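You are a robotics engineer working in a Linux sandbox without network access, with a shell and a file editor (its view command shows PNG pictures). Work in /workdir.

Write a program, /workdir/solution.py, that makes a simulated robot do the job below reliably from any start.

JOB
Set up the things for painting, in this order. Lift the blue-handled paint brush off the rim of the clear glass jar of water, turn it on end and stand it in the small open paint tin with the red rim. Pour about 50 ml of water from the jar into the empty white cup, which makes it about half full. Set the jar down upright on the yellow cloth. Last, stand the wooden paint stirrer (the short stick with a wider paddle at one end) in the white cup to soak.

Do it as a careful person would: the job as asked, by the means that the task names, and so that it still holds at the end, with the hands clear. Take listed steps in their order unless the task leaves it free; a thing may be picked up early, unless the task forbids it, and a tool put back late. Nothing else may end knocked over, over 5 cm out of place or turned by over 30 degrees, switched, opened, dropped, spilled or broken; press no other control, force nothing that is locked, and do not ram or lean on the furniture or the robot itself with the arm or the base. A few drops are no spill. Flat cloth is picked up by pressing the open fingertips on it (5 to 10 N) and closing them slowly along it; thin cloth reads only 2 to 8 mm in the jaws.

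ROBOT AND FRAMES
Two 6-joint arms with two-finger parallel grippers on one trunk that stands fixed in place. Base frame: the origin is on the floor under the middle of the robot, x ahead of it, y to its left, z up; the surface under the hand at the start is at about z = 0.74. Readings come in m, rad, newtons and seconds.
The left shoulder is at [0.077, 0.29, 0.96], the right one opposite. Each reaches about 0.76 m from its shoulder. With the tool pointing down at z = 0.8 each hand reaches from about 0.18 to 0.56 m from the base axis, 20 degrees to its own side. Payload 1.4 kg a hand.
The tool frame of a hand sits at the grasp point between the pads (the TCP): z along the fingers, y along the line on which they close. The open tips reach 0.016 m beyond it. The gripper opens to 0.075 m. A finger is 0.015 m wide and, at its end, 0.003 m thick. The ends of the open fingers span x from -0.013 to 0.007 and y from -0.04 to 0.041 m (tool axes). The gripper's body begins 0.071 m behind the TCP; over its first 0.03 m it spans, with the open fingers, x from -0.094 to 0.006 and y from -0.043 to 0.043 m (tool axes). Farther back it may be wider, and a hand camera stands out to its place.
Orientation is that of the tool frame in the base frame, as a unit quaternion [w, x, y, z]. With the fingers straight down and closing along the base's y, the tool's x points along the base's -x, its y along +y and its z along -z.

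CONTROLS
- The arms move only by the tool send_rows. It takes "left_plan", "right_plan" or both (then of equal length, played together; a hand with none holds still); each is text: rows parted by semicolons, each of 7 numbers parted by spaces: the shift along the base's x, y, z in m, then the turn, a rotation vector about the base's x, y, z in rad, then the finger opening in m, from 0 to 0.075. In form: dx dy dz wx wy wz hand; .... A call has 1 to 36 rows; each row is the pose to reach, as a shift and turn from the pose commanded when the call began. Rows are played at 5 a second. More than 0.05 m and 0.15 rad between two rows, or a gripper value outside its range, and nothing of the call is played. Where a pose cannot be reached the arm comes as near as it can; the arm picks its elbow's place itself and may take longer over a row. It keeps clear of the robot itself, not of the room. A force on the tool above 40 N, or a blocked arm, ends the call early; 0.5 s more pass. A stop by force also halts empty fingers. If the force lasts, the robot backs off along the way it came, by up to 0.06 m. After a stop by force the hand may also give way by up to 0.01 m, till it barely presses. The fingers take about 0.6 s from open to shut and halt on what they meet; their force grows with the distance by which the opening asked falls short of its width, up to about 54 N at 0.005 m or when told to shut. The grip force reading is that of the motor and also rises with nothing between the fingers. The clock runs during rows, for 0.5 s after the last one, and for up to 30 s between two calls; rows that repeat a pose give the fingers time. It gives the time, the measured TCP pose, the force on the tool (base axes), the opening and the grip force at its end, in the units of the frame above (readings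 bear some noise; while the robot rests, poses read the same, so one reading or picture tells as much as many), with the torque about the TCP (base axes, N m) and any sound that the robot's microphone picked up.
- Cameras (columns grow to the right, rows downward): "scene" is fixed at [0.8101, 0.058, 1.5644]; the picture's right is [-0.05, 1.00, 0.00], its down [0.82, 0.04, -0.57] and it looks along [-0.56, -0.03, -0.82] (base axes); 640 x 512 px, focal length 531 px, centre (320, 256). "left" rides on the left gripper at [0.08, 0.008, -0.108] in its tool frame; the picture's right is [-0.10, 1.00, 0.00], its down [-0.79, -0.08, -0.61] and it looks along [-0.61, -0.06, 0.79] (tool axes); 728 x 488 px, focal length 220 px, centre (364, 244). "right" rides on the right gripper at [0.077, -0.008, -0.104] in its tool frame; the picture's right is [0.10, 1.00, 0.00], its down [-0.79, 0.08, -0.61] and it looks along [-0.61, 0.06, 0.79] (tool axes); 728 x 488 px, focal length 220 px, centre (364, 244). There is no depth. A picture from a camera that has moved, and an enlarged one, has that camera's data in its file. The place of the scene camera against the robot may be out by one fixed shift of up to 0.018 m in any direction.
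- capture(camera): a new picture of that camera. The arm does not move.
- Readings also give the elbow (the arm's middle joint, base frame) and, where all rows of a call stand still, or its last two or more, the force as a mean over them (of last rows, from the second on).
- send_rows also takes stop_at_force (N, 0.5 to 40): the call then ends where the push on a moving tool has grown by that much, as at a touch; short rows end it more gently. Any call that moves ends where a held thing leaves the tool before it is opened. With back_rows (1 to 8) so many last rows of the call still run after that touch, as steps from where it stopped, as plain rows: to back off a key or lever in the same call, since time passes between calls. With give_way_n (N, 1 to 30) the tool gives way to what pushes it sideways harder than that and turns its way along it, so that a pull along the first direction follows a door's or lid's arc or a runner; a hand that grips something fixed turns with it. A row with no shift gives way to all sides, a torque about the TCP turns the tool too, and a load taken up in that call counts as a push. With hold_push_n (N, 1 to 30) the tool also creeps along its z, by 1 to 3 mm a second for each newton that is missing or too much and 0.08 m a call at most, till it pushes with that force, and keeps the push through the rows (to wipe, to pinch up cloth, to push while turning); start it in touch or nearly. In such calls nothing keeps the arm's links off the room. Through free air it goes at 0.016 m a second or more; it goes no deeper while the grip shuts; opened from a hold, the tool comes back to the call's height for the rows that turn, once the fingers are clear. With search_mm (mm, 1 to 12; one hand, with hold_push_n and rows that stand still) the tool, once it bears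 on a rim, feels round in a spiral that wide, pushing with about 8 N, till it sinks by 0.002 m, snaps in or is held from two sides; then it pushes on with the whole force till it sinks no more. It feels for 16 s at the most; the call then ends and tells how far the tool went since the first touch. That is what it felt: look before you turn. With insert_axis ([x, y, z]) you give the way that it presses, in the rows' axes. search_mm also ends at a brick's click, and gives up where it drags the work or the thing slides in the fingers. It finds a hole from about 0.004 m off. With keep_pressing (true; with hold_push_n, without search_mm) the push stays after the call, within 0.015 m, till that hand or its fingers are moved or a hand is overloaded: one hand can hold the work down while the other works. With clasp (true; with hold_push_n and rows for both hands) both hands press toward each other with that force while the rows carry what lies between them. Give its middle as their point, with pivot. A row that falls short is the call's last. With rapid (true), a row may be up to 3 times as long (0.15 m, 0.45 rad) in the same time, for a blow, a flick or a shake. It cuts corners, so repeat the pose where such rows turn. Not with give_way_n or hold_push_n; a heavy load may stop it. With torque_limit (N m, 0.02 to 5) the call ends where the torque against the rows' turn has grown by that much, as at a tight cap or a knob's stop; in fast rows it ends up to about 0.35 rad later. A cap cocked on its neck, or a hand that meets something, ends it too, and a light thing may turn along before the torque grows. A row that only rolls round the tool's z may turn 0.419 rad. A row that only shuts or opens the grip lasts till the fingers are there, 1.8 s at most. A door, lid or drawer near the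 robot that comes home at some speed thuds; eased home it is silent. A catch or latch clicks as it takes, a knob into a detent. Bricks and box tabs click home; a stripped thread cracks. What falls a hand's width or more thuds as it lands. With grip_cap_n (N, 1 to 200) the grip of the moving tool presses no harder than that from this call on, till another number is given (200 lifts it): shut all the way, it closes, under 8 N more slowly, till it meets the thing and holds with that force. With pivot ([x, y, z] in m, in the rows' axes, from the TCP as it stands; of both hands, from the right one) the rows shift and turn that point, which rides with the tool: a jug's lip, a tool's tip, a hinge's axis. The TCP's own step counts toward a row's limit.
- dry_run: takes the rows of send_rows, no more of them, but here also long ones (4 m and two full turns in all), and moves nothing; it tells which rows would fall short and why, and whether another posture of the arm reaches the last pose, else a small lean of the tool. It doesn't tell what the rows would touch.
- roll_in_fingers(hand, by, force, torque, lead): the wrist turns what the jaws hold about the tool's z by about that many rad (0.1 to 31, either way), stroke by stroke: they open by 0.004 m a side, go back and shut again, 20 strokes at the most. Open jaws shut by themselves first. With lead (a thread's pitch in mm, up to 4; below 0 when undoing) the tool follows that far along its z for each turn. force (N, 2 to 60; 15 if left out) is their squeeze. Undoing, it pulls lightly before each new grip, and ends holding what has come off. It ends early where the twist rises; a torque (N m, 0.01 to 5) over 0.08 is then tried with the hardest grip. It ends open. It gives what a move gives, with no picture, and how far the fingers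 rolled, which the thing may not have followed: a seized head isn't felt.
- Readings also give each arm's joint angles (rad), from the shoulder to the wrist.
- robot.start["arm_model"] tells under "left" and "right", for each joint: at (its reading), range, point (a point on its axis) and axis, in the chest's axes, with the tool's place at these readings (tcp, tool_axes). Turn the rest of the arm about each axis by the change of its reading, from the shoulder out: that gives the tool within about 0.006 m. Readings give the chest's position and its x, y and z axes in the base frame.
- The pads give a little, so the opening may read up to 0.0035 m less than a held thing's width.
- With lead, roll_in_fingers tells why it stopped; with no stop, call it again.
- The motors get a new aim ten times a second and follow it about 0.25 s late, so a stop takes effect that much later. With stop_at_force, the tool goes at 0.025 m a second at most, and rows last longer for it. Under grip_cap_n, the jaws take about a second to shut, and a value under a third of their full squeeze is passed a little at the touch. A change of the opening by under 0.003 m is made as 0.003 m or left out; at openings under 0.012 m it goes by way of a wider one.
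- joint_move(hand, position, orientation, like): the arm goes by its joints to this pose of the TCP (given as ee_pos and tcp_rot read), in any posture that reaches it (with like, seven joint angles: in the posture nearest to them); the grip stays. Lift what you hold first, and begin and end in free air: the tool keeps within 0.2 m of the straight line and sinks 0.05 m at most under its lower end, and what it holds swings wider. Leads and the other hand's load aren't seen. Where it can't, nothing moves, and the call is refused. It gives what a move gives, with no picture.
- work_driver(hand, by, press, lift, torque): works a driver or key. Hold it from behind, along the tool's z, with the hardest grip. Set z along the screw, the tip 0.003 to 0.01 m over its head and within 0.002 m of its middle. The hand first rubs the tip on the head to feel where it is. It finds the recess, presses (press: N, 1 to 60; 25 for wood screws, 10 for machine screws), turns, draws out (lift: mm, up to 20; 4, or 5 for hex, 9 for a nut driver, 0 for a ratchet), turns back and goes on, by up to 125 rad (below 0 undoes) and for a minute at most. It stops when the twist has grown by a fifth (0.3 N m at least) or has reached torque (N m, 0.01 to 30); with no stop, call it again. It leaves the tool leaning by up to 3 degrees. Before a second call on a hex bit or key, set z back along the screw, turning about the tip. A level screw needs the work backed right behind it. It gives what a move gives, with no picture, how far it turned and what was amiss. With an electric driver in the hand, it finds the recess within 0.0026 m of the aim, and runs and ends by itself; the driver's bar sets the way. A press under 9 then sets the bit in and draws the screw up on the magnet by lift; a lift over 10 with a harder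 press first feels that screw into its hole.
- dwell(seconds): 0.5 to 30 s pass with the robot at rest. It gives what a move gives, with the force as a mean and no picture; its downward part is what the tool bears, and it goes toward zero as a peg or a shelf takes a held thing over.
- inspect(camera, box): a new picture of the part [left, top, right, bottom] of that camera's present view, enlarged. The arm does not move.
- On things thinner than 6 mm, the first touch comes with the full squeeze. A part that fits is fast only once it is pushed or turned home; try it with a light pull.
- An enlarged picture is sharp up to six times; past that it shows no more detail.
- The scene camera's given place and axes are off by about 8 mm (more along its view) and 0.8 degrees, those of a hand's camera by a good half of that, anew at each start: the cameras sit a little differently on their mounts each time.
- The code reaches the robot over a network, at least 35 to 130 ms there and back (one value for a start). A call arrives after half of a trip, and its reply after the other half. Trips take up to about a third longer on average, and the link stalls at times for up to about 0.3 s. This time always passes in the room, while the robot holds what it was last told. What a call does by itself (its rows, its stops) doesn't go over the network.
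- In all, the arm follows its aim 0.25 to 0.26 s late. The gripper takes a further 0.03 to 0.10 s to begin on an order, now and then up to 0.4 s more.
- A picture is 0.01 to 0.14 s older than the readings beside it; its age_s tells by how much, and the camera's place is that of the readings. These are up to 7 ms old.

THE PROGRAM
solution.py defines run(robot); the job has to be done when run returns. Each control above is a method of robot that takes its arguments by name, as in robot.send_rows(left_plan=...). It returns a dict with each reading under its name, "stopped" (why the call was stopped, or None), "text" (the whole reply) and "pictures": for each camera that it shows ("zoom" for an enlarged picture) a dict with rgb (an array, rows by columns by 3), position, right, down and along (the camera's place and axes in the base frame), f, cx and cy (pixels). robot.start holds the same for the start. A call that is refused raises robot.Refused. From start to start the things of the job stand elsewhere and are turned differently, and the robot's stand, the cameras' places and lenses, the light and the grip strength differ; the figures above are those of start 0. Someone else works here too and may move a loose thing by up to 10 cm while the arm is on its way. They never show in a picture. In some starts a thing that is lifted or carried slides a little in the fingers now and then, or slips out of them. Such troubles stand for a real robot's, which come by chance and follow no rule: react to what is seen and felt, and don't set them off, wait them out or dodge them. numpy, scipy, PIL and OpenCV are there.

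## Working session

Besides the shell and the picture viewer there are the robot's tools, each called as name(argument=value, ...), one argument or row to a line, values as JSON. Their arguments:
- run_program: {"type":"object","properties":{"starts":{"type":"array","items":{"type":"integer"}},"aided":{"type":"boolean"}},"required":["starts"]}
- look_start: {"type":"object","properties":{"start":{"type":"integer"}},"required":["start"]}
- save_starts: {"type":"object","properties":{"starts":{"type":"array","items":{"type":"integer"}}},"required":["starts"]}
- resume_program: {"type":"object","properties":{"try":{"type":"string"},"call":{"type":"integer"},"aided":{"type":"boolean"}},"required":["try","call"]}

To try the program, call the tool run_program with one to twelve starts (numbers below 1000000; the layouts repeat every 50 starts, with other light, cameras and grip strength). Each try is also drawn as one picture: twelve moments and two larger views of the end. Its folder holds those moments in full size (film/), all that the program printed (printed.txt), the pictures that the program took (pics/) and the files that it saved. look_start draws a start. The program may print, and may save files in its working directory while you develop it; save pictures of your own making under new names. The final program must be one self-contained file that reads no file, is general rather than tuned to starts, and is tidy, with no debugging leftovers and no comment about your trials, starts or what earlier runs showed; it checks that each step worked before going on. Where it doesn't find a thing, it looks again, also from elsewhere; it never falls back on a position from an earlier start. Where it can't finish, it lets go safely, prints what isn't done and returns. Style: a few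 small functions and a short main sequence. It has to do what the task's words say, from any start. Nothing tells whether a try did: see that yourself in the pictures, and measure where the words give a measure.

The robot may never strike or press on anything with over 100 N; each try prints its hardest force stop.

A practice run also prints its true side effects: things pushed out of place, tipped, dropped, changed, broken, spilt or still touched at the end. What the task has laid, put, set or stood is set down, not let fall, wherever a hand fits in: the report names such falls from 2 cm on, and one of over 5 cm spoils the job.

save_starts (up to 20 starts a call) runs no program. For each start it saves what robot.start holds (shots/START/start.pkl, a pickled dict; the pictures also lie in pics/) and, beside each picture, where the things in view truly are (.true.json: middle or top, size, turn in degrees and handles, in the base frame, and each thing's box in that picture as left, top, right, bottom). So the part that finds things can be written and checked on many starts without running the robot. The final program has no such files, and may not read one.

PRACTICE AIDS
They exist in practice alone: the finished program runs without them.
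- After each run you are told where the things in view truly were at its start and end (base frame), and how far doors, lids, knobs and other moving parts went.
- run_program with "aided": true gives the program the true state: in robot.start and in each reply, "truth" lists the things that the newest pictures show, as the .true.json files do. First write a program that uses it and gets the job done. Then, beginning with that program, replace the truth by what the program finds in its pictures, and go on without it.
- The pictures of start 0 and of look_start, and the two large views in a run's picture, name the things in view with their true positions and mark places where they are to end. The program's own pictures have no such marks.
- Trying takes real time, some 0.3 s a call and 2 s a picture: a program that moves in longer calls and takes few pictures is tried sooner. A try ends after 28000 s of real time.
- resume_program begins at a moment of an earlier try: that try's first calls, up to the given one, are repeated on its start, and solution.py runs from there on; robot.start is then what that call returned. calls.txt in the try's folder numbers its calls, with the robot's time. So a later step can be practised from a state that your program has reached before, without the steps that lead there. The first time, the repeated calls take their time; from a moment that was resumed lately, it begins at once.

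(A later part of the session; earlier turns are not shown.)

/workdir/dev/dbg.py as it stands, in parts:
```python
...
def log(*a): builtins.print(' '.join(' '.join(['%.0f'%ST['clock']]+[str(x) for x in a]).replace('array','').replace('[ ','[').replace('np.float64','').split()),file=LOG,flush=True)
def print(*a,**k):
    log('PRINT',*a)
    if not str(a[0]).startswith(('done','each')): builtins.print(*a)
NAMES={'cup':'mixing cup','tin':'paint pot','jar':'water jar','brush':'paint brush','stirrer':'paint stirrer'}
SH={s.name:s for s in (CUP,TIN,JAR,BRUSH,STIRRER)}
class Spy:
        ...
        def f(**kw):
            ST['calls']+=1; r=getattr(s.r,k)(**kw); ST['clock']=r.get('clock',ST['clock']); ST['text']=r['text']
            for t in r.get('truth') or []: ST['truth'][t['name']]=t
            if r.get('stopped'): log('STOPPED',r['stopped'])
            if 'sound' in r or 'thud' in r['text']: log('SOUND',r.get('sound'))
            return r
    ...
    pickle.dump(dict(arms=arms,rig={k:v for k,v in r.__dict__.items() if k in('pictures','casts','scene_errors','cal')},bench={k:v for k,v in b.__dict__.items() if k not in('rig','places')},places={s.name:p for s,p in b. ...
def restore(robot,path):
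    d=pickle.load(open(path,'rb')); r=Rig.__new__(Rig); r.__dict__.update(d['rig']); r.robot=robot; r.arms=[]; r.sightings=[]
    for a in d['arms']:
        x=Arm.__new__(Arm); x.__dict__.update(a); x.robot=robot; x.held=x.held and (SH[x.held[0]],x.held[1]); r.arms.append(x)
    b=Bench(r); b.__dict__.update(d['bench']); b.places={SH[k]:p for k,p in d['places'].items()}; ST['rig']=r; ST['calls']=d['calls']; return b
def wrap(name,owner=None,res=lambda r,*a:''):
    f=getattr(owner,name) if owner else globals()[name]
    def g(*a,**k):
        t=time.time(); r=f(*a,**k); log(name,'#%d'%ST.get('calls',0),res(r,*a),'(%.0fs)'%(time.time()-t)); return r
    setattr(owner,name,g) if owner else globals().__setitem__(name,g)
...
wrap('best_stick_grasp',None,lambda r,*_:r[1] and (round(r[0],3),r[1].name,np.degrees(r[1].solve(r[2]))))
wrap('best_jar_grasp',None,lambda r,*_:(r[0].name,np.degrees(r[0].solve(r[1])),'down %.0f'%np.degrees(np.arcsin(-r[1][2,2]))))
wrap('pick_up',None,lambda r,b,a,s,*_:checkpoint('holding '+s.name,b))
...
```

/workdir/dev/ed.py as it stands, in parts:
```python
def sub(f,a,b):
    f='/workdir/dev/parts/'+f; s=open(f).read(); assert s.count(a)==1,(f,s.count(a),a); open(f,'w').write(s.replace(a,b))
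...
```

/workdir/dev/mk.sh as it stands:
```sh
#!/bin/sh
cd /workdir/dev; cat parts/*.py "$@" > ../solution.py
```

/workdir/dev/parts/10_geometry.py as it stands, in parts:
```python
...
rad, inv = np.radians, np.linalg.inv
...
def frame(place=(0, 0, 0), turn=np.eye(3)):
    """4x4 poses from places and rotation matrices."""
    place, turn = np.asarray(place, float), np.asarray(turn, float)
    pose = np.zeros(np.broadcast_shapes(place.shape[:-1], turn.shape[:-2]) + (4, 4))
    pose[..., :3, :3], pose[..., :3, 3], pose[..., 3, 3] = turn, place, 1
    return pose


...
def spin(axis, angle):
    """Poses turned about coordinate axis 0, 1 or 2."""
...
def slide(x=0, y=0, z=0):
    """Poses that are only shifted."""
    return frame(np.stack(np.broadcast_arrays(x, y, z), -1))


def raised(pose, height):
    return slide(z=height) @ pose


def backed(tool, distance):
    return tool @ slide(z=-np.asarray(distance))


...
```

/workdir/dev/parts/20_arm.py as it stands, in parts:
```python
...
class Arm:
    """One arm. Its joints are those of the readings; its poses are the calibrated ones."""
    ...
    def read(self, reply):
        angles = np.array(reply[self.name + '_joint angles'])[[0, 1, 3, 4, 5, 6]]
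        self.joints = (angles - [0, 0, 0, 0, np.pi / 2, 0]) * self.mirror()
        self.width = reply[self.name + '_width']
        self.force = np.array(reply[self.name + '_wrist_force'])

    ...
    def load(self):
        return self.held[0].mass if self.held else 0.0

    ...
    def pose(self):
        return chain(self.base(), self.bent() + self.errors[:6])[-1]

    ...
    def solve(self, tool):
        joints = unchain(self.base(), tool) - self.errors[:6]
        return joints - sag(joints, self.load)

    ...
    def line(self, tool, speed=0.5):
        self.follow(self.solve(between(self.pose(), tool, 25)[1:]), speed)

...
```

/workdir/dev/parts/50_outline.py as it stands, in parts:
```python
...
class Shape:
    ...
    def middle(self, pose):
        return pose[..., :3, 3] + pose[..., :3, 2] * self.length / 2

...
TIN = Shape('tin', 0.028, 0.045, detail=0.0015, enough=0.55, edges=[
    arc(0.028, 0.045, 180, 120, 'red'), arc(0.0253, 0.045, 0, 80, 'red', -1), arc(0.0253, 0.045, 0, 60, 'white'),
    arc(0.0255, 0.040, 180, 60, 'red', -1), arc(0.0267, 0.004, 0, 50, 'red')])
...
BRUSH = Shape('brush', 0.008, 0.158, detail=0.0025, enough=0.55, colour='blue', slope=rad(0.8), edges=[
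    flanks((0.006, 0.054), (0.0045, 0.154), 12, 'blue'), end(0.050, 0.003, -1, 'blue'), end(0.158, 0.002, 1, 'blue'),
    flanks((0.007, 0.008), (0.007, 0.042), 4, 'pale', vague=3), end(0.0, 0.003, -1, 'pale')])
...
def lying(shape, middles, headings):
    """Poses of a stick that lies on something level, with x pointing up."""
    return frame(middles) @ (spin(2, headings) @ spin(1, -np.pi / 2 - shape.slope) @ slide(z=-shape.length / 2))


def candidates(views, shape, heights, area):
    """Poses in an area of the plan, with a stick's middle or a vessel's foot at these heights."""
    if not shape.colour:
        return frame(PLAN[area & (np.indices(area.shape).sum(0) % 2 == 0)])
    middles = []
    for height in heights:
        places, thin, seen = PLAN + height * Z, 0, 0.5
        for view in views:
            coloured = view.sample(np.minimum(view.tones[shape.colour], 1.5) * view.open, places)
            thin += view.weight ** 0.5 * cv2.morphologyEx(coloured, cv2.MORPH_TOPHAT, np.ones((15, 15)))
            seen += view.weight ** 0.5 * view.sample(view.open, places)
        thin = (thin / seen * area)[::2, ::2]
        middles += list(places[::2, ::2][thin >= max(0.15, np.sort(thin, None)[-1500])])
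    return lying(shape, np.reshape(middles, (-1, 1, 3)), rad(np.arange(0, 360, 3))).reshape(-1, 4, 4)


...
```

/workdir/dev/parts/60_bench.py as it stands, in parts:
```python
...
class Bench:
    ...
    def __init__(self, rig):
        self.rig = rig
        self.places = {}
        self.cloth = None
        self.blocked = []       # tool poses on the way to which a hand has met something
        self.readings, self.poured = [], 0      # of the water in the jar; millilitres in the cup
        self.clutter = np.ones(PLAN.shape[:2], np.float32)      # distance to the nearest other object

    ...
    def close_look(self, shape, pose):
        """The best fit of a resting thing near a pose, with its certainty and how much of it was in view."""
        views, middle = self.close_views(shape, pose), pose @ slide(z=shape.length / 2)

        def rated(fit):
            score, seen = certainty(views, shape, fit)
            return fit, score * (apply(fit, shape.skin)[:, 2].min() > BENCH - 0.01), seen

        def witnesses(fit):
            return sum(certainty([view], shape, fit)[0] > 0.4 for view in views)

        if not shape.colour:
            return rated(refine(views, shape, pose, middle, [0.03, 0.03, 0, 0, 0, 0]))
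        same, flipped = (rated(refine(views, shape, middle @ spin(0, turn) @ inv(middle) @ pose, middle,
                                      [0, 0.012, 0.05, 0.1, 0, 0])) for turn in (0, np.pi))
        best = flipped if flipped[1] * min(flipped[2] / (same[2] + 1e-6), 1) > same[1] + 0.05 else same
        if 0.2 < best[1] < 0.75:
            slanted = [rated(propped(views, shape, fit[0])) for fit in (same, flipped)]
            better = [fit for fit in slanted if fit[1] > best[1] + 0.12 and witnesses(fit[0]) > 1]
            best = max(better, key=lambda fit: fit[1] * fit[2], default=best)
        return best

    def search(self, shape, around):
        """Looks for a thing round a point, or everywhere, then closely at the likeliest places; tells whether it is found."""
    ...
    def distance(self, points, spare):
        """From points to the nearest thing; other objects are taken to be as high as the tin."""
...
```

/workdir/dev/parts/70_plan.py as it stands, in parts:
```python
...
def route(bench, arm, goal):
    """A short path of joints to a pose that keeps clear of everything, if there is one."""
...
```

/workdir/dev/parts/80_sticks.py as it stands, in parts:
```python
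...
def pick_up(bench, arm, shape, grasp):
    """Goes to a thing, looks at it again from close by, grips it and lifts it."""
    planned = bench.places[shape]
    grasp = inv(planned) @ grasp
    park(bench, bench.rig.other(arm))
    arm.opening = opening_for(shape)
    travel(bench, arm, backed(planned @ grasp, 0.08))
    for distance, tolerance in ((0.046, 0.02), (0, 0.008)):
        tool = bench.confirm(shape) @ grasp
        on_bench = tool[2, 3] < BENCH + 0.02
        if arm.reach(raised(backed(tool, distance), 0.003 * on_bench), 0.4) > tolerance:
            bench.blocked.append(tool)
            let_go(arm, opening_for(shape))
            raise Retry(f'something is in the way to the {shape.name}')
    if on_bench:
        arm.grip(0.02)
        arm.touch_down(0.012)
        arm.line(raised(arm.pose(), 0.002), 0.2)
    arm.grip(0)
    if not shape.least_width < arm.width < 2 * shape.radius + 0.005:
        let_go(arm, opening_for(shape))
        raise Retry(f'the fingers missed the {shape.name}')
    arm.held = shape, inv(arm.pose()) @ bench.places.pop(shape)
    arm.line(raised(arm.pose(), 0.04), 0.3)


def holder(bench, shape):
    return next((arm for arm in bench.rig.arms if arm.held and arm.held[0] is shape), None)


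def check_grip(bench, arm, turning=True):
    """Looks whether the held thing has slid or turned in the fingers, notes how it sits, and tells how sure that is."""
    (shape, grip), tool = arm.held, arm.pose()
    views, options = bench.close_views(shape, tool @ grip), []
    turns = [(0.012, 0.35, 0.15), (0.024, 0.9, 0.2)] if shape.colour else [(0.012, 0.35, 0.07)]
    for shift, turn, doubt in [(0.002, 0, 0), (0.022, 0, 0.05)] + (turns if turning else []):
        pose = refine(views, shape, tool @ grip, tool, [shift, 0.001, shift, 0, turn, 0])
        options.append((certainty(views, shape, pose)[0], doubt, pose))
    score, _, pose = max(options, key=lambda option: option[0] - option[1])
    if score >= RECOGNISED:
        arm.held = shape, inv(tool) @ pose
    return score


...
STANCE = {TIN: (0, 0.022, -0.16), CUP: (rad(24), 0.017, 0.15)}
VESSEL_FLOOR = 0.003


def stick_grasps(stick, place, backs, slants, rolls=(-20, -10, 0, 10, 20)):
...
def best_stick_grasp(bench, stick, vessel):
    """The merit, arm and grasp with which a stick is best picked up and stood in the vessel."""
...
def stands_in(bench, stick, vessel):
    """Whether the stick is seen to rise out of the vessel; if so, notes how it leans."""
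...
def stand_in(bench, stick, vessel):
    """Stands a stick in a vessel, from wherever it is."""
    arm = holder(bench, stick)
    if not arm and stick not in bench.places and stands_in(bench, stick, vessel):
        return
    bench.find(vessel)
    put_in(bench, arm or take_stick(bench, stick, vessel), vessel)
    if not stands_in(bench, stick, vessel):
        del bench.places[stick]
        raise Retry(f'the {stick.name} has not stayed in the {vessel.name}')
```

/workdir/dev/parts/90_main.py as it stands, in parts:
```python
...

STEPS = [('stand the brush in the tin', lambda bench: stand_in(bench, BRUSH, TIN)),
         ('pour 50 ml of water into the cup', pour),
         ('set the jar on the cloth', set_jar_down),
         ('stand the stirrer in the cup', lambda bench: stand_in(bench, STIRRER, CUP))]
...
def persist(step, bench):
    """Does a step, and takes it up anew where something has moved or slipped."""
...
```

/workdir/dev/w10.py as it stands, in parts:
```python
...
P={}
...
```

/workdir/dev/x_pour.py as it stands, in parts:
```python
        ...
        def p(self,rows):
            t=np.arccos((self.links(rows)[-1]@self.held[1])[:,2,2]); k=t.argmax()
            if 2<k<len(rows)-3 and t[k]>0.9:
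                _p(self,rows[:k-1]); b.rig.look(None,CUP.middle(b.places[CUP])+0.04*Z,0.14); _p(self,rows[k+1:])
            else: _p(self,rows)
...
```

```bash
cd /workdir/runs && for d in 049*; do echo $d; head -1 $d/log.txt; grep -E "^\S+ (T |touch_down|grip)" $d/log.txt | cut -c1-150 | head -22; done
```

```text
049_start130
0 ((0.0), '/workdir/runs/045_start130/ck122.pkl')
189 T 91 est 90.0 mid [-3.4 -1.2 839. ] 0.76 tin [0. 0.] tcp [-6.3 1.4 917.2] w8
191 T 91 est 90.1 mid [15.1 2.2 833. ] 0.754 tin [2.9 -0.8] tcp [14.8 3.4 910.6] w8
192 T 91 est 90.1 mid [14.6 0.2 830. ] 0.751 tin [2.9 -0.8] tcp [14.6 1.8 908.9] w8
193 T 91 est 90.1 mid [14.6 4.4 829. ] 0.75 tin [2.9 -0.8] tcp [14.7 5. 907.2] w8
194 T 91 est 90.0 mid [14.6 0.2 827. ] 0.747 tin [2.9 -0.8] tcp [14.6 2.2 904.9] w8
195 T 91 est 90.0 mid [14.8 1.2 824. ] 0.744 tin [2.9 -0.8] tcp [13.9 3.4 901.8] w8
196 T 91 est 90.3 mid [14.8 1.2 823. ] 0.744 tin [2.9 -0.8] tcp [14. 2.4 900.6] w8
197 T 91 est 90.5 mid [14.8 1.2 823. ] 0.744 tin [2.9 -0.8] tcp [13.3 2.7 900.3] w8
197 touch_down #157 (True, ([443.4, 205.3, 742. ]), ([-0.9, -0.6, 3.8])) (43s)
199 T 90 est 90.5 mid [16.5 -0.3 823. ] 0.744 tin [2.9 -0.8] tcp [13.4 3.1 900.5] w16
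199 grip #159 w16.0 (3s)
201 T 90 est 19.3 mid [16.5 -0.3 823. ] 0.744 tin [2.9 -0.8] tcp [13.3 2.3 896.8] w34
201 grip #161 w34.0 (3s)
```

```bash
cd /workdir/runs && for d in 049_start130 045_start130 045_start125 045_start126 038_start117 037_start59; do echo $d; awk '/CHECKPOINT holding brush/{p=1} p||FILENAME~/049/{print} /touch_down/{if(p||FILENAME~/049/)exit}' $d/log.txt | grep -E "fit brush|touch_down|reach" | sed -E 's/err \[[^]]*\]//; s/\(\([0-9.e-]*\),//' | cut -c1-110; done
```

```text
049_start130
177 fit brush v2 0.66/1.7 (s65/8 l89/2 r49/8) d [0.2 -1.6 -3.3] 0 tilt 1  91 0.806
177 fit brush v2 0.78/1.8 (s79/8 l92/2 r63/8) d [ 0.9 -6.7 -11.2] 0 tilt 1  91 0.806
177 fit brush v2 0.80/1.9 (s79/9 l87/2 r72/8) d [-1.1 1.4 -14.3] 4 tilt 4  91 0.806
177 fit brush v2 0.56/2.2 (s54/7 l68/7 r15/7) d [22.2 -76.7 29.4] 33 tilt 33  91 0.806
182 reach #134  'left', ([0. , 0.7, 0.7]), 'w8.2', ([4.7, 2.7, -2.5])) (4s)
182 fit brush v8 0.83/1.8 (s80/8 l95/2 r79/8) d [-1.2 1.6 1.3] 0 tilt 0  91 0.807
182 fit brush v8 0.77/1.8 (s81/8 l62/2 r80/8) d [-1.3 5.6 -2.3] 0 tilt 0  91 0.807
182 fit brush v8 0.85/1.9 (s87/9 l91/2 r68/8) d [-2.2 9.5 -4.5] 5 tilt 5  91 0.807
182 fit brush v8 0.86/1.9 (s87/9 l93/2 r70/8) d [-2. 9.1 -4.2] 4 tilt 5  91 0.807
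187 reach #141  'left', ([1.1, -0.9, -0.5]), 'w8.2', ([-0.7, -0.2, 2.5])) (3s)
197 touch_down #157 (True, ([443.4, 205.3, 742. ]), ([-0.9, -0.6, 3.8])) (43s)
045_start130
175 fit brush v97 0.69/1.7 (s73/8 l94/2 r23/7) d [-0.8 -2.1 1.2] 0 tilt 1  88 0.815
175 fit brush v97 0.71/1.7 (s77/8 l60/2 r61/7) d [-2.4 4. -11.1] 0 tilt 1  88 0.815
175 fit brush v97 0.79/1.8 (s86/8 l94/2 r33/8) d [-2.4 8. -8.1] 7 tilt 7  88 0.815
175 fit brush v97 0.78/1.8 (s86/8 l89/2 r35/8) d [-2.7 7.9 -8. ] 7 tilt 7  88 0.815
179 reach #131  'left', ([0.5, 1.1, -0.2]), 'w8.2', ([-2.6, -3.6, 0.2])) (3s)
179 fit brush v103 0.67/1.7 (s77/8 l92/2 r-2/7) d [1.3 -1.8 -2.5] 0 tilt 0  88 0.802
179 fit brush v103 0.73/1.7 (s77/8 l65/2 r69/8) d [-2.4 6.9 -12. ] 0 tilt 0  88 0.802
179 fit brush v103 0.76/1.9 (s80/9 l89/2 r47/8) d [-3.6 15.4 -11.8] 10 tilt 11  88 0.802
179 fit brush v103 0.74/1.9 (s78/9 l87/2 r46/8) d [-4.9 17.8 -12.8] 12 tilt 12  88 0.802
183 reach #138  'left', ([0.1, -0.1, 1.1]), 'w8.2', ([0.2, 0.7, 1.7])) (3s)
190 touch_down #143 (True, ([444.9, 205.9, 752.5]), ([-3.8, -1.5, 3.5])) (15s)
045_start125
180 fit brush v96 0.71/0.9 (s73/7 l64/2) d [1.2 -2.4 -1.4] 0 tilt 1  89 0.812
180 fit brush v96 0.68/0.9 (s74/7 l49/2) d [0.8 -2.3 -7.6] 0 tilt 1  89 0.812
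180 fit brush v96 0.66/0.9 (s65/7 l69/2) d [0.9 2.6 -6. ] 4 tilt 5  89 0.812
180 fit brush v96 0.65/1.0 (s64/7 l65/2) d [0.3 2.4 -6.7] 4 tilt 5  89 0.812
183 reach #129  'left', ([0. , 0.7, -1.1]), 'w8.2', ([-1.4, -2.3, 1.6])) (3s)
183 fit brush v101 0.63/0.9 (s60/7 l75/2) d [0.8 -1.2 -0.8] 0 tilt 0  90 0.805
183 fit brush v101 0.63/0.9 (s60/7 l74/2) d [0.8 -0.6 1.2] 0 tilt 0  90 0.805
183 fit brush v101 0.62/1.0 (s59/7 l75/2) d [0.7 5.8 -4.6] 4 tilt 4  90 0.805
183 fit brush v101 0.62/1.0 (s58/7 l74/2) d [0.4 5.8 -4.9] 4 tilt 4  90 0.805
187 reach #135  'left', ([0.8, 0.9, 0.5]), 'w8.2', ([0.4, -0.1, 1.7])) (3s)
195 touch_down #142 (True, ([379.6, 123.7, 743.9]), ([2. , 0.1, 2. ])) (26s)
045_start126
184 fit brush v95 0.55/1.1 (s17/2 l95/1 r65/7) d [-0.8 0.1 0.2] 0 tilt 1  89 0.81
184 fit brush v95 0.52/1.0 (s7/2 l70/1 r82/8) d [ 0.4 12.1 -16.1] 0 tilt 1  89 0.81
184 fit brush v95 0.64/1.0 (s65/1 l72/1 r56/7) d [0.4 16.1 -2.1] 7 tilt 8  89 0.81
184 fit brush v95 0.28/1.7 (s1/7 l91/4 r-3/6) d [-0.1 -75.2 51. ] 37 tilt 36  89 0.81
189 reach #132  'left', ([0.4, 0.4, -1. ]), 'w8.2', ([-3.3, -1.8, 0.8])) (4s)
189 fit brush v101 0.53/1.0 (s24/2 l98/1 r53/7) d [-0.2 2. 2.1] 0 tilt 0  89 0.802
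189 fit brush v101 0.50/1.0 (s4/1 l57/1 r79/8) d [ 0.9 11.8 -15.5] 0 tilt 0  89 0.802
189 fit brush v101 0.71/1.0 (s76/1 l98/1 r54/8) d [0.9 19.3 -7.4] 10 tilt 10  89 0.802
189 fit brush v101 0.29/1.6 (s1/6 l80/4 r-3/6) d [ 0.3 -74. 51.5] 36 tilt 36  89 0.802
197 reach #141  'left', ([2.2, -0.1, 0.1]), 'w8.2', ([1.3, -0.1, -1.5])) (9s)
208 touch_down #151 (True, ([385.6, 122.5, 738.1]), ([-3.2, -2.6, 4.3])) (40s)
038_start117
168 fit brush v94 0.57/1.2 (s30/4 l98/2 r72/7) d [-0.2 -1.8 -1. ] 0 tilt 1  90 0.812
168 fit brush v94 0.60/1.1 (s41/3 l98/2 r53/7) d [-0.5 1. 3.4] 0 tilt 1  90 0.812
168 fit brush v94 0.76/1.2 (s53/2 l95/2 r87/7) d [0.1 5.7 -9.3] 5 tilt 6  90 0.812
174 reach #130  'left', ([0.4, 0.7, 1.6]), 'w8.3', ([0. , -1.3, 0.7])) (8s)
174 fit brush v100 0.59/1.4 (s37/6 l94/2 r92/7) d [-0. 1. 0.4] 0 tilt 0  95 0.81
174 fit brush v100 0.58/1.5 (s37/5 l94/2 r87/7) d [-0. 0.6 -0.3] 0 tilt 0  95 0.81
174 fit brush v100 0.57/1.5 (s36/6 l97/2 r80/7) d [-0. 3.6 -1.9] 2 tilt 2  95 0.81
179 reach #139  'left', ([2.3, -0.3, -0.2]), 'w8.3', ([-1.8, -1. , -1.3])) (6s)
191 touch_down #150 (True, ([417.9, 131.1, 737.8]), ([2.9, 2.7, 0. ])) (40s)
037_start59
170 fit brush v92 0.69/0.9 (s61/7 l96/2) d [2.1 1.1 -1.9] 0 tilt 1  92 0.81
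170 fit brush v92 0.71/1.0 (s64/8 l96/2) d [2.4 2. -5.8] 0 tilt 1  92 0.81
170 fit brush v92 0.74/1.0 (s73/8 l76/2) d [4.8 6.5 -7.7] 3 tilt 2  92 0.81
174 reach #125  'left', ([0.5, -0.5, 0.4]), 'w8.3', ([-1.1, -1. , 1.6])) (2s)
174 fit brush v96 0.75/0.9 (s70/7 l96/2) d [1.2 -0.5 -2.2] 0 tilt 0  92 0.804
174 fit brush v96 0.74/0.9 (s69/7 l97/2) d [1.2 -0.2 -2.9] 0 tilt 0  92 0.804
174 fit brush v96 0.74/1.0 (s70/7 l92/2) d [1.2 0.2 -3. ] 0 tilt 0  92 0.804
178 reach #132  'left', ([-1.5, -0. , 1.2]), 'w8.3', ([-0.9, 2.1, 0.9])) (5s)
187 touch_down #139 (True, ([306.3, 339. , 742.9]), ([0.2, 0.5, 4.3])) (28s)
```

```bash
cd /workdir/dev && cat > z2.py <<'E'
import pickle,glob,re,numpy as np,itertools
for d in sorted(glob.glob('/workdir/runs/0[34][0-9]_start*')):
    try: D=pickle.load(open(d+'/dbg.pkl','rb'))
    except Exception: continue
    for name in ('brush','stirrer'):
      F=[f for f in D['fits'] if f['shape']==name and f.get('truth') and f['spread'][1]==0.001]
      for v,G in itertools.groupby(F,lambda f:f['views'][0]):
        G=list(G)
        if len(G)<3: continue
        sc=[g['each'][0] for g in G]; base=max(sc[0],sc[1]-0.05); k=2+int(np.argmax(np.array(sc[2:])-[0.15,0.2][:len(sc)-2])); g=G[k]
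        est=np.degrees(np.arccos(G[0]['prior'][2,0])); new=np.degrees(np.arccos(g['pose'][2,0])); t=g['truth']['tilt']
        off=min(abs(t-est),abs(180-t-est)) if name=='stirrer' else abs(t-est)
        if sc[k]-base>0.11 or off>4: print(d[-12:],name[0],v,'gain %.2f'%(sc[k]-base),'sc',' '.join('%.2f/%.1f'%(x['each'][0],x['seen']) for x in G),'est %.0f new %.0f true %d'%(est,new,t))
E
python z2.py
```

```text
/034_start77 s 170 gain 0.24 sc 0.28/2.4 0.30/2.5 0.52/2.0 est 75 new 89 true 86
/035_start81 s 162 gain 0.01 sc 0.91/0.7 0.91/0.7 0.91/0.7 est 0 new 10 true 15
/035_start84 b 86 gain 0.58 sc 0.13/0.9 0.13/1.2 0.70/1.0 est 89 new 105 true 108
/036_start52 s 170 gain 0.09 sc 0.86/1.1 0.86/1.1 0.95/1.1 est 1 new 3 true 7
/036_start86 s 168 gain 0.05 sc 0.84/0.9 0.85/0.9 0.89/0.9 est 0 new 2 true 16
/037_start53 b 95 gain 0.61 sc 0.18/0.8 0.10/1.1 0.78/0.9 est 89 new 110 true 110
/037_start53 s 182 gain -0.00 sc 0.90/1.0 0.88/1.0 0.89/1.0 est 1 new 7 true 9
038_start110 s 233 gain 0.10 sc 0.12/2.2 0.16/2.5 0.22/2.3 est 75 new 96 true 114
038_start110 s 238 gain 0.04 sc 0.17/2.1 0.15/2.3 0.21/2.4 est 75 new 60 true 114
038_start110 s 279 gain 0.00 sc 0.79/2.0 0.79/1.9 0.79/2.0 est 0 new 2 true 170
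038_start117 b 94 gain 0.19 sc 0.57/1.2 0.60/1.1 0.76/1.2 est 89 new 84 true 90
038_start117 b 100 gain -0.02 sc 0.59/1.4 0.58/1.5 0.57/1.5 est 90 new 88 true 95
039_start110 s 2 gain 0.35 sc 0.11/2.2 0.17/2.3 0.22/2.3 0.47/2.4 est 75 new 116 true 115
040_start102 s 213 gain -0.01 sc 0.94/0.9 0.95/0.9 0.93/0.9 0.95/0.9 est 1 new 5 true 16
040_start103 s 178 gain -0.06 sc 0.90/0.7 0.87/0.6 0.84/0.7 0.84/0.7 est 1 new 2 true 9
042_start120 s 189 gain 0.35 sc 0.33/2.0 0.44/2.6 0.74/2.1 0.74/2.1 est 75 new 92 true 93
045_start126 b 101 gain 0.18 sc 0.53/1.0 0.50/1.0 0.71/1.0 0.29/1.6 est 90 new 80 true 89
045_start131 s 169 gain -0.01 sc 0.94/1.1 0.92/1.1 0.93/1.1 0.94/1.1 est 0 new 1 true 14
```

```bash
cd /workdir/dev && cp -r parts parts_bak7 && cat ed.py && cat > z3.py <<'E'
exec(open('/workdir/dev/lib.py').read())
import re
for r in ['045_start125','045_start126','045_start130','042_start108','042_start120','038_start117','037_start59','036_start89','036_start87','035_start84']:
    d='/workdir/runs/'+r; D=pickle.load(open(d+'/dbg.pkl','rb'))
    t=[f['truth'] for f in D['fits'] if f['shape']=='brush' and f.get('truth')][-1]; p=[f['truth'] for f in D['fits'] if f['shape']=='tin' and f.get('truth')][-1]
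    n=re.search(r'CHECKPOINT step (\d+)',open(d+'/log.txt').read())[1]; c=pickle.load(open(d+f'/ck{n}.pkl','rb')); B,T=c['places']['brush'],c['places']['tin']
    off=(np.array(t['centre'])-p['centre'])*1e3; mine=(BRUSH.middle(B)-T[:3,3])*1e3; top=B[:3,3]+0.13*B[:3,2]-T[:3,3]
    print(r,n,'true: tilt',t['tilt'],'out %.1f head %.0f'%(np.hypot(*off[:2]),np.degrees(np.arctan2(off[1],off[0]))),'yaw',t['yaw'],t['centre'][2],t['foot_top_z'],'| est lean %.1f out %.1f head %.0f / %.0f z %.1f'%(np.degrees(np.arccos(B[2,2])),np.hypot(*mine[:2]),np.degrees(np.arctan2(B[1,2],B[0,2])),np.degrees(np.arctan2(top[1],top[0])),mine[2]))
E
python z3.py
```

```text
def sub(f,a,b):
    f='/workdir/dev/parts/'+f; s=open(f).read(); assert s.count(a)==1,(f,s.count(a),a); open(f,'w').write(s.replace(a,b))
def cut(f,a,b,new):
    f='/workdir/dev/parts/'+f; s=open(f).read(); i=s.index(a); j=s.index(b,i+1) if b else len(s); open(f,'w').write(s[:i]+new+s[j:])
045_start125 152 true: tilt 131 out 33.5 head 100 yaw -80.0 0.806 [0.742, 0.869] | est lean 41.1 out 35.0 head 98 / 99 z 67.8
045_start126 161 true: tilt 131 out 34.7 head 78 yaw -96.0 0.806 [0.742, 0.87] | est lean 41.8 out 38.2 head 80 / 84 z 67.3
045_start130 155 true: tilt 132 out 34.2 head 105 yaw -73.0 0.805 [0.742, 0.868] | est lean 41.3 out 35.4 head 103 / 106 z 65.4
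042_start108 153 true: tilt 134 out 35.2 head -125 yaw 57.0 0.806 [0.745, 0.868] | est lean 39.4 out 40.7 head -124 / -124 z 65.6
042_start120 146 true: tilt 132 out 34.1 head 95 yaw -84.0 0.805 [0.742, 0.868] | est lean 42.9 out 35.2 head 95 / 97 z 67.0
038_start117 160 true: tilt 132 out 34.2 head 97 yaw -84.0 0.805 [0.742, 0.869] | est lean 40.8 out 37.2 head 96 / 98 z 67.4
037_start59 147 true: tilt 131 out 34.1 head -130 yaw 53.0 0.806 [0.742, 0.869] | est lean 41.9 out 35.8 head -126 / -129 z 67.7
036_start89 150 true: tilt 134 out 35.8 head -120 yaw 60.0 0.806 [0.745, 0.867] | est lean 43.2 out 36.7 head -120 / -120 z 67.9
036_start87 155 true: tilt 44 out 38.2 head -84 yaw 95.0 0.807 [0.748, 0.866] | est lean 44.5 out 42.2 head -85 / -85 z 65.9
035_start84 145 true: tilt 132 out 33.7 head -102 yaw 78.0 0.805 [0.742, 0.868] | est lean 40.0 out 38.1 head -110 / -102 z 65.7
```

```bash
cd /workdir/dev && python - <<'E'
from ed import *
sub('80_sticks.py',"turns = [(0.012, 0.35, 0.15), (0.024, 0.9, 0.2)] if","turns = [(0.012, 0.35, 0.22), (0.024, 0.9, 0.25)] if")
sub('50_outline.py','''def candidates(''','''def settled(shape, pose):
    """A stick that is seen nearly level is taken to lie level."""
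    x, y, z = pose[:3, 2]
    return lying(shape, shape.middle(pose), np.arctan2(-y, -x)) if abs(z) < 0.14 else pose


def candidates(''')
sub('60_bench.py','''default=best)
        return best
''','''default=best)
        return settled(shape, best[0]), *best[1:]
''')
sub('60_bench.py','''        self.readings, self.poured''','''        self.rightings = 0      # how often the brush has been found tipped over in the tin
        self.readings, self.poured''')
sub('80_sticks.py','''    arm.held = shape, inv(arm.pose()) @ bench.places.pop(shape)
    arm.line(raised(arm.pose(), 0.04), 0.3)
''','''    axis = bench.places[shape][:3, 2] * bool(shape.colour)       # a leaning stick is also drawn out lengthwise
    arm.held = shape, inv(arm.pose()) @ bench.places.pop(shape)
    arm.line(frame(0.04 * (Z + axis[2] * axis)) @ arm.pose(), 0.3)
''')
sub('80_sticks.py','''VESSEL_FLOOR = 0.003
''','''VESSEL_FLOOR = 0.003
TIPPED = rad(42.5)      # the lean of a brush that has tipped over against the tin's rim
''')
sub('80_sticks.py','''    arm = holder(bench, stick)
    if not arm and stick not in bench.places and stands_in(bench, stick, vessel):
        return
''','''    arm, last = holder(bench, stick), bench.places.get(stick, bench.places[vessel])
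    if not arm and vessel.distance(bench.places[vessel], [last[:3, 3]]) < 0.005 and stands_in(bench, stick, vessel):
        return
''')
open('parts/80_sticks.py','a').write('''def has_tipped(bench):
    """Whether the brush has tipped over against the tin's rim; if so, notes its pose with x upward."""
    handle = bench.places[BRUSH] @ [0, 0, 0.13, 1]
    x, y = (handle - bench.places[TIN][:, 3])[:2]
    tipped = np.hypot(x, y) > 0.05
    if tipped:
        bench.places[BRUSH] = frame(handle[:3]) @ spin(2, np.arctan2(-y, -x)) @ spin(1, -TIPPED) @ slide(z=-0.13)
    return tipped


def stand_brush(bench):
    """Stands the brush in the tin, and rights it if it tips over and a hand can get at it."""
    stand_in(bench, BRUSH, TIN)
    while bench.rightings < 2 and has_tipped(bench):
        bench.rightings += 1
        value, arm, grasp = best_stick_grasp(bench, BRUSH, TIN)
        if value > 0.008:
            print('the brush has tipped over against the rim; righting it')
            pick_up(bench, arm, BRUSH, grasp)
            stand_in(bench, BRUSH, TIN)


''')
sub('90_main.py',"lambda bench: stand_in(bench, BRUSH, TIN)),","stand_brush),")
E
tail -45 parts/80_sticks.py | head -22; cat > z4.py <<'E'
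exec(open('/workdir/dev/lib.py').read())
import re
src=open('/workdir/dev/dbg.py').read(); ST={}; exec(src[src.index('def restore'):src.index('def wrap')])
for r in ['045_start125','045_start126','045_start130','042_start108','042_start120','038_start117','037_start59','036_start89','036_start87','035_start84','045_start124']:
    d='/workdir/runs/'+r; n=re.search(r'CHECKPOINT step (\d+)',open(d+'/log.txt').read())[1]; b=restore(None,d+f'/ck{n}.pkl')
    t=has_tipped(b); t0=time.time()
    if not t: print(r,'upright'); continue
    v,a,g=best_stick_grasp(b,BRUSH,TIN); P=b.places[BRUSH]
    print(r,n,'%.3f'%v,a and a.name,'xup %.2f'%P[2,0],'foot',(P[:3,3]-b.places[TIN][:3,3])*1e3,a and np.degrees(a.solve(g)).round(),a and 'down %.0f'%np.degrees(np.arcsin(-g[2,2])),a and (inv(P)@g)[:3,3]*1e3,a and route(b,a,backed(g,0.08)) is not None,'%.0fs'%(time.time()-t0))
E
python z4.py
```

```text
def take_stick(bench, stick, vessel):
    """Picks a stick up so that it can be stood in the vessel, and tells with which arm."""
    bench.find(stick)
    value, arm, grasp = best_stick_grasp(bench, stick, vessel)
    if value < 0.008:
        shift(bench, stick, vessel)
        raise Retry(f'the {stick.name} had to be laid where it is easier to take')
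    pick_up(bench, arm, stick, grasp)
    return arm


def stand_in(bench, stick, vessel):
    """Stands a stick in a vessel, from wherever it is."""
    arm, last = holder(bench, stick), bench.places.get(stick, bench.places[vessel])
    if not arm and vessel.distance(bench.places[vessel], [last[:3, 3]]) < 0.005 and stands_in(bench, stick, vessel):
        return
    bench.find(vessel)
    put_in(bench, arm or take_stick(bench, stick, vessel), vessel)
    if not stands_in(bench, stick, vessel):
        del bench.places[stick]
        raise Retry(f'the {stick.name} has not stayed in the {vessel.name}')

045_start125 152 0.025 left xup 0.68 foot [  3.15 -19.02  10.36] [-28.  24. 108.  50.  -7.  51.] down 82 [  1.14   0.   128.87] True 0s
045_start126 161 0.025 right xup 0.68 foot [ -1.6  -15.76   9.49] [ 51.  53.  64.  33. -19. -28.] down 52 [  4.46   0.   121.74] True 0s
045_start130 155 0.025 left xup 0.68 foot [  5.27 -18.17   7.86] [-13.  33.  96.  53.  -8.  63.] down 82 [  1.14   0.   128.87] True 0s
042_start108 153 0.025 left xup 0.68 foot [ 8.25 12.22  9.17] [ -6.  22. 111.  49.  10. -64.] down 82 [  1.14   0.   128.87] True 0s
042_start120 146 0.025 left xup 0.68 foot [  2.17 -17.86   8.55] [-31.  18. 121.  48. -13.  50.] down 72 [  1.96   0.   128.6 ] True 0s
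038_start117 160 0.025 left xup 0.68 foot [  2.28 -17.25  10.15] [-28.  29. 101.  48.  -9.  65.] down 80 [  1.12  -0.2  128.87] True 0s
037_start59 147 0.025 left xup 0.68 foot [11.3  14.06  9.84] [ 10.  12. 129.  51.  10. -41.] down 72 [  1.96  -0.   128.6 ] True 0s
036_start89 150 0.025 left xup 0.68 foot [ 8.13 13.99  9.27] [ -4.  23. 114.  52.  16. -64.] down 72 [  1.96   0.   128.6 ] True 0s
036_start87 155 0.025 left xup 0.68 foot [-0.84  9.83  6.45] [-48.  40.  81.  42.  15.  37.] down 72 [  4.96  -0.   123.4 ] True 0s
035_start84 145 0.025 left xup 0.68 foot [ 3.52 17.16  8.86] [  6.  29. 102.  51.   9. -71.] down 82 [  1.14   0.   128.87] True 0s
045_start124 upright
```

```bash
cd /workdir/dev && cat > x_b.py <<'EOT'


def experiment(robot):
    import glob
    best=[]; now=[]
    for name,side in (('left',-1),('right',1)):
        a=Arm.__new__(Arm); a.name=name; a.side=side; a.read(robot.start); now.append(a.joints)
    for c in glob.glob('/workdir/runs/0[34]*/ck*.pkl'):
        d=pickle.load(open(c,'rb')); best.append((abs(np.array(now)-[x['joints'] for x in d['arms']]).max(),d['calls'],c))
    c=min(best)[2]; log(sorted(best)[:2])
    b=restore(robot,c); ST['bench']=b
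    for a in b.rig.arms: a.read(robot.start)
    old=Arm.grip
    def grip(self,o):
        for k in (0,1):
            robot.capture(camera='scene'); t=ST['truth']['paint brush']; p=ST['truth']['paint pot']
            log('T',t['tilt'],'mid',(np.array(t['centre'])-p['centre'])*1e3,t['foot_top_z'][0],'tin',p['centre'],'w%.1f'%(self.width*1e3))
            if not k: old(self,o)
    Arm.grip=grip
    persist(STEPS[0][1],b); t=ST['truth']['paint brush']; print('brush',t['tilt'],t['centre'])
EOT
./mk.sh dbg.py x_b.py
```

```text
(no output)
```

resume_program(
  try="045_start125",
  call=152,
  aided=true,
)

```text
start 125: the program ran to its end; ended at 270 s after 57 calls; force stops 0; side effects: none; picture: runs/050_start125/film.png
truly, at the start (base frame, m): paint brush middle [0.456, 0.071, 0.83], turned -90.0 degrees; paint pot middle [0.376, 0.143, 0.763], turned 159.0 degrees; water jar middle [0.455, 0.07, 0.782], turned -90.0 degrees; mixing cup middle [0.432, -0.056, 0.77], turned -120.0 degrees; yellow duster middle [0.673, 0.106, 0.74], its own corners [[0.573, 0.21, 0.741], [0.567, 0.012, 0.741], [0.766, 0.006, 0.742], [0.772, 0.203, 0.741]], 100% lying open; paint stirrer middle [0.407, -0.259, 0.744], turned 54.0 degrees; model skip middle [0.58, -0.045, 0.763], turned 0.0 degrees; stray screw middle [0.53, 0.305, 0.742], turned -35.0 degrees; spare wheel middle [0.57, -0.295, 0.751], turned -90.0 degrees; model timber middle [0.635, -0.188, 0.747], turned -85.0 degrees; model timber middle [0.65, -0.21, 0.747], turned -86.0 degrees; model timber middle [0.66, -0.125, 0.747], turned -104.0 degrees
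truly, at the end (base frame, m): paint brush middle [0.376, 0.151, 0.823], turned -82.0 degrees; paint pot middle [0.375, 0.138, 0.763], turned 162.0 degrees; water jar middle [0.455, 0.07, 0.782], turned -90.0 degrees; mixing cup middle [0.432, -0.056, 0.77], turned -120.0 degrees; yellow duster middle [0.673, 0.106, 0.74], its own corners [[0.573, 0.21, 0.741], [0.567, 0.012, 0.741], [0.766, 0.006, 0.742], [0.772, 0.203, 0.741]], 100% lying open; paint stirrer middle [0.407, -0.259, 0.744], turned 54.0 degrees; near cab door middle [0.275, -0.595, 0.899], turned to 0.0 degrees (shut 0.0, open 80.0); far cab door middle [0.449, -0.595, 0.899], turned to 0.0 degrees (shut 0.0, open 80.0); model truck middle [0.362, -0.807, 0.885], turned -90.0 degrees; truck front wheels middle [0.362, -0.615, 0.783], turned to -0.0 degrees (shut 0.0, open 360.0); stray screw middle [0.53, 0.305, 0.742], turned -35.0 degrees
truly, parts that move: near cab door turns from 0 (shut) to 80 (open) degrees: 0 at the start, 0 to 0 on the way, 0 at the end; far cab door turns from 0 (shut) to 80 (open) degrees: 0 at the start, 0 to 0 on the way, 0 at the end; truck front wheels turns from 0 (shut) to 360 (open) degrees: -0 at the start, -0 to -0 on the way, -0 at the end
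the brush has tipped over against the rim; righting it
brush 90 [0.376, 0.151, 0.823]
```

```bash
cd /workdir/runs && for d in 050*; do echo $d; head -1 $d/log.txt; grep -vE "fit tin" $d/log.txt | sed -E 's/\(\([0-9.e-]*\),//' | cut -c1-150 | tail -n +2 | head -60; done
```

```text
050_start125
0 [((0.007), 152, '/workdir/runs/045_start125/ck152.pkl'), ((0.010000000000000009), 337, '/workdir/runs/042_start109/ck337.pkl')]
0 fit brush v3 0.99/2.0 (s99/10 l98/10 r0/0) d [-9.6 -4.2 2.1] 5 tilt 40 err [-7.3 3.3 1.5] 131 0.742
0 best_stick_grasp #158  'left', ([-27.9, 24.4, 107.8, 50.6, -6.4, 48.6])) (0s)
0 PRINT the brush has tipped over against the rim; righting it
216 travel #159 ('left', ([-29.2, 20.3, 94.9, 67.5, -6.4, 47.2])) (6s)
216 fit brush v6 0.63/2.0 (s71/10 l55/10) d [3.7 0.1 -0.7] 2 tilt 43 err [-1.4 1.9 2.1] 131 0.742
216 fit brush v6 0.65/1.9 (s66/10 l65/9) d [-7.9 31.8 35.7] 1 tilt 137 err [-9.2 34.4 38.6] 131 0.742
216 fit brush v6 0.70/2.0 (s77/10 l63/10) d [-2.3 -2.2 1.4] 3 tilt 46 err [-0.7 -1.2 1.6] 131 0.742
216 fit brush v6 0.66/1.9 (s66/10 l66/9) d [-3.2 1.5 -6.2] 5 tilt 136 err [-9.2 33.3 36.8] 131 0.742
220 reach #162  'left', ([0.1, -0.4, -0.3]), 'w34.2', ([-0.8, -0.1, 2.1])) (4s)
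220 fit brush v8 0.62/2.0 (s71/10 l53/10) d [0.7 -0.4 -0.6] 0 tilt 43 err [-0.7 1.5 1.5] 131 0.742
220 fit brush v8 0.62/1.9 (s64/10 l61/9) d [-6.2 33.2 36.8] 1 tilt 137 err [-8.7 34.8 38.9] 131 0.742
220 fit brush v8 0.68/2.0 (s76/10 l60/10) d [-2.7 -2.4 1.4] 3 tilt 46 err [-0.3 -1. 1.7] 131 0.742
220 fit brush v8 0.62/1.9 (s64/10 l59/9) d [-2.8 1.7 -5.7] 5 tilt 136 err [-8.6 33.6 37. ] 131 0.742
224 reach #165  'left', ([1.6, 0.2, -0.9]), 'w34.2', ([-0.5, -1.2, 1.5])) (5s)
224 T 131 mid [-7. 33. 42.] 0.742 tin [0.375, 0.137, 0.763] w34.2
226 grip #167 w8.8 (10s)
226 T 131 mid [-8. 33. 42.] 0.742 tin [0.375, 0.137, 0.763] w8.8
228 CHECKPOINT holding brush 169 207MB
228 pick_up #169 None (49s)
240 travel #174 ('left', ([-1.7, 14.9, 118.2, 43.3, 49. , -94.4])) (64s)
240 fit brush v13 0.59/1.0 (s64/8 l41/2) d [1.1 -2.2 -1.6] 0 tilt 1 err [-3. 2. -1.3] 88 0.812
240 fit brush v13 0.59/1.0 (s64/8 l42/2) d [0.8 -3.2 -4.7] 0 tilt 1 err [-3.2 0.9 -4.4] 88 0.812
240 fit brush v13 0.58/1.0 (s61/8 l45/2) d [0.3 -2.3 -4.9] 0 tilt 1 err [-3.8 1.2 -4.6] 88 0.812
240 fit brush v13 0.63/1.0 (s68/8 l44/2) d [-0.4 -4.4 -5.6] 1 tilt 0 err [-4.5 0.8 -5.3] 88 0.812
244 reach #180  'left', ([-0.4, -0.4, -0.4]), 'w8.8', ([0.5, -0.4, 1.4])) (8s)
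244 fit brush v18 0.55/1.0 (s56/8 l48/2) d [0.4 -1.1 -2.4] 0 tilt 0 err [-1.7 0.3 -3. ] 87 0.806
244 fit brush v18 0.54/1.0 (s56/8 l48/2) d [0.4 -1.7 -4.1] 0 tilt 0 err [-1.7 -0.4 -4.7] 87 0.806
244 fit brush v18 0.61/1.0 (s66/8 l38/2) d [0.7 -5.6 -1.3] 3 tilt 3 err [-1.4 0. -2. ] 87 0.806
244 fit brush v18 0.61/1.0 (s65/8 l47/2) d [0.3 -3.4 0.8] 2 tilt 2 err [-1.8 0.5 0.1] 87 0.806
247 reach #186  'left', ([1.9, 0.6, -0.3]), 'w8.8', ([0.8, 0.6, 2. ])) (13s)
257 touch_down #195 (True, ([374.3, 154.4, 741.8]), ([-1.4, 0.7, 4.2])) (35s)
257 T 87 mid [1. 17. 60.] 0.744 tin [0.375, 0.138, 0.763] w8.8
259 grip #197 w16.8 (6s)
259 T 90 mid [2. 14. 60.] 0.744 tin [0.375, 0.138, 0.763] w16.8
259 T 90 mid [1. 13. 60.] 0.744 tin [0.375, 0.138, 0.763] w16.8
260 grip #200 w33.8 (3s)
260 T 90 mid [1. 13. 60.] 0.744 tin [0.375, 0.138, 0.763] w33.8
269 fit brush v26 0.96/2.5 (s97/10 l98/10 r90/5) d [3.6 5.4 2.7] 3 tilt 3 err [-0.2 3.5 2.6] 90 0.744
269 CHECKPOINT step 209 209MB
269 persist #209 None (269s)
269 PRINT brush 90 [0.376, 0.151, 0.823]
269 end 381s 209MB
```

```bash
cd /workdir/dev && python - <<'E'
from ed import *
sub('60_bench.py',"best = flipped if flipped[1] * min(flipped[2] / (same[2] + 1e-6), 1) > same[1] + 0.05 else same",
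"""margin = 0.05 + 0.2 * abs(pose[2, 2])
        best = flipped if flipped[1] * min(flipped[2] / (same[2] + 1e-6), 1) > same[1] + margin else same""")
sub('80_sticks.py',"TIPPED = rad(42.5)      #","TIPPED = rad(42)        #")
E
./mk.sh dbg.py x_b.py
```

```text
(no output)
```

resume_program(
  try="045_start126",
  call=161,
  aided=true,
)

```text
start 126: the program ran to its end; ended at 277 s after 58 calls; force stops 0; side effects: none; picture: runs/051_start126/film.png
truly, at the start (base frame, m): paint brush middle [0.456, 0.021, 0.83], turned -90.0 degrees; paint pot middle [0.367, 0.103, 0.763], turned -107.0 degrees; water jar middle [0.455, 0.02, 0.782], turned -90.0 degrees; mixing cup middle [0.456, -0.09, 0.77], turned -156.0 degrees; yellow duster middle [0.673, 0.056, 0.74], its own corners [[0.573, 0.16, 0.741], [0.567, -0.038, 0.741], [0.766, -0.044, 0.742], [0.772, 0.153, 0.741]], 100% lying open; paint stirrer middle [0.426, -0.268, 0.744], turned 30.0 degrees; model skip middle [0.58, -0.095, 0.763], turned 0.0 degrees; spare wheel middle [0.57, -0.345, 0.751], turned -90.0 degrees; model timber middle [0.635, -0.238, 0.747], turned -85.0 degrees
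truly, at the end (base frame, m): paint brush middle [0.374, 0.123, 0.823], turned 150.0 degrees; paint pot middle [0.371, 0.108, 0.763], turned -106.0 degrees; water jar middle [0.455, 0.02, 0.782], turned -90.0 degrees; mixing cup middle [0.456, -0.09, 0.77], turned -156.0 degrees; yellow duster middle [0.673, 0.056, 0.74], its own corners [[0.573, 0.16, 0.741], [0.567, -0.038, 0.741], [0.766, -0.044, 0.742], [0.772, 0.153, 0.741]], 100% lying open; paint stirrer middle [0.426, -0.268, 0.744], turned 30.0 degrees; near cab door middle [0.275, -0.645, 0.899], turned to 0.0 degrees (shut 0.0, open 80.0); far cab door middle [0.449, -0.645, 0.899], turned to 0.0 degrees (shut 0.0, open 80.0); stray screw middle [0.53, 0.255, 0.742], turned -35.0 degrees
truly, parts that move: near cab door turns from 0 (shut) to 80 (open) degrees: 0 at the start, 0 to 0 on the way, 0 at the end; far cab door turns from 0 (shut) to 80 (open) degrees: 0 at the start, 0 to 0 on the way, 0 at the end
the brush has tipped over against the rim; righting it
brush 90 [0.374, 0.123, 0.823]
```

resume_program(
  try="042_start108",
  call=153,
  aided=true,
)

```text
start 108: the program ran to its end; ended at 246 s after 26 calls; force stops 0; side effects: none; picture: runs/052_start108/film.png
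truly, at the start (base frame, m): paint brush middle [0.456, 0.121, 0.83], turned -90.0 degrees; paint pot middle [0.393, 0.256, 0.763], turned -140.0 degrees; water jar middle [0.455, 0.12, 0.782], turned -90.0 degrees; mixing cup middle [0.459, 0.035, 0.77], turned 131.0 degrees; yellow duster middle [0.673, 0.156, 0.74], its own corners [[0.573, 0.26, 0.741], [0.567, 0.062, 0.741], [0.766, 0.056, 0.742], [0.772, 0.253, 0.741]], 100% lying open; paint stirrer middle [0.373, -0.167, 0.744], turned -19.0 degrees; model skip middle [0.58, 0.005, 0.763], turned 0.0 degrees; spare wheel middle [0.57, -0.245, 0.751], turned -90.0 degrees
truly, at the end (base frame, m): paint brush middle [0.379, 0.231, 0.806], turned 57.0 degrees; paint pot middle [0.399, 0.26, 0.763], turned -143.0 degrees; water jar middle [0.455, 0.12, 0.782], turned -90.0 degrees; mixing cup middle [0.459, 0.035, 0.77], turned 131.0 degrees; yellow duster middle [0.673, 0.156, 0.74], its own corners [[0.573, 0.26, 0.741], [0.567, 0.062, 0.741], [0.766, 0.056, 0.742], [0.772, 0.253, 0.741]], 100% lying open; paint stirrer middle [0.373, -0.167, 0.744], turned -19.0 degrees; stray screw middle [0.53, 0.355, 0.742], turned -35.0 degrees; near cab door middle [0.275, -0.545, 0.899], turned to 0.0 degrees (shut 0.0, open 80.0); model skip middle [0.58, 0.005, 0.763], turned 0.0 degrees; far cab door middle [0.449, -0.545, 0.899], turned to 0.0 degrees (shut 0.0, open 80.0); model truck middle [0.362, -0.757, 0.885], turned -90.0 degrees; spare floor panel middle [0.595, 0.45, 0.744], turned -90.0 degrees; truck front wheels middle [0.362, -0.565, 0.783], turned to -0.0 degrees (shut 0.0, open 360.0); cup of nuts middle [0.705, 0.015, 0.77], turned -90.0 degrees; model timber middle [0.66, -0.075, 0.747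], turned -104.0 degrees
truly, parts that move: near cab door turns from 0 (shut) to 80 (open) degrees: 0 at the start, 0 to 0 on the way, 0 at the end; far cab door turns from 0 (shut) to 80 (open) degrees: 0 at the start, 0 to 0 on the way, 0 at the end; truck front wheels turns from 0 (shut) to 360 (open) degrees: -0 at the start, -0 to -0 on the way, -0 at the end
the brush has tipped over against the rim; righting it
the brush is not where it was; trying again
the brush has tipped over against the rim; righting it
the brush is not where it was; trying again
brush 134 [0.379, 0.231, 0.806]
```

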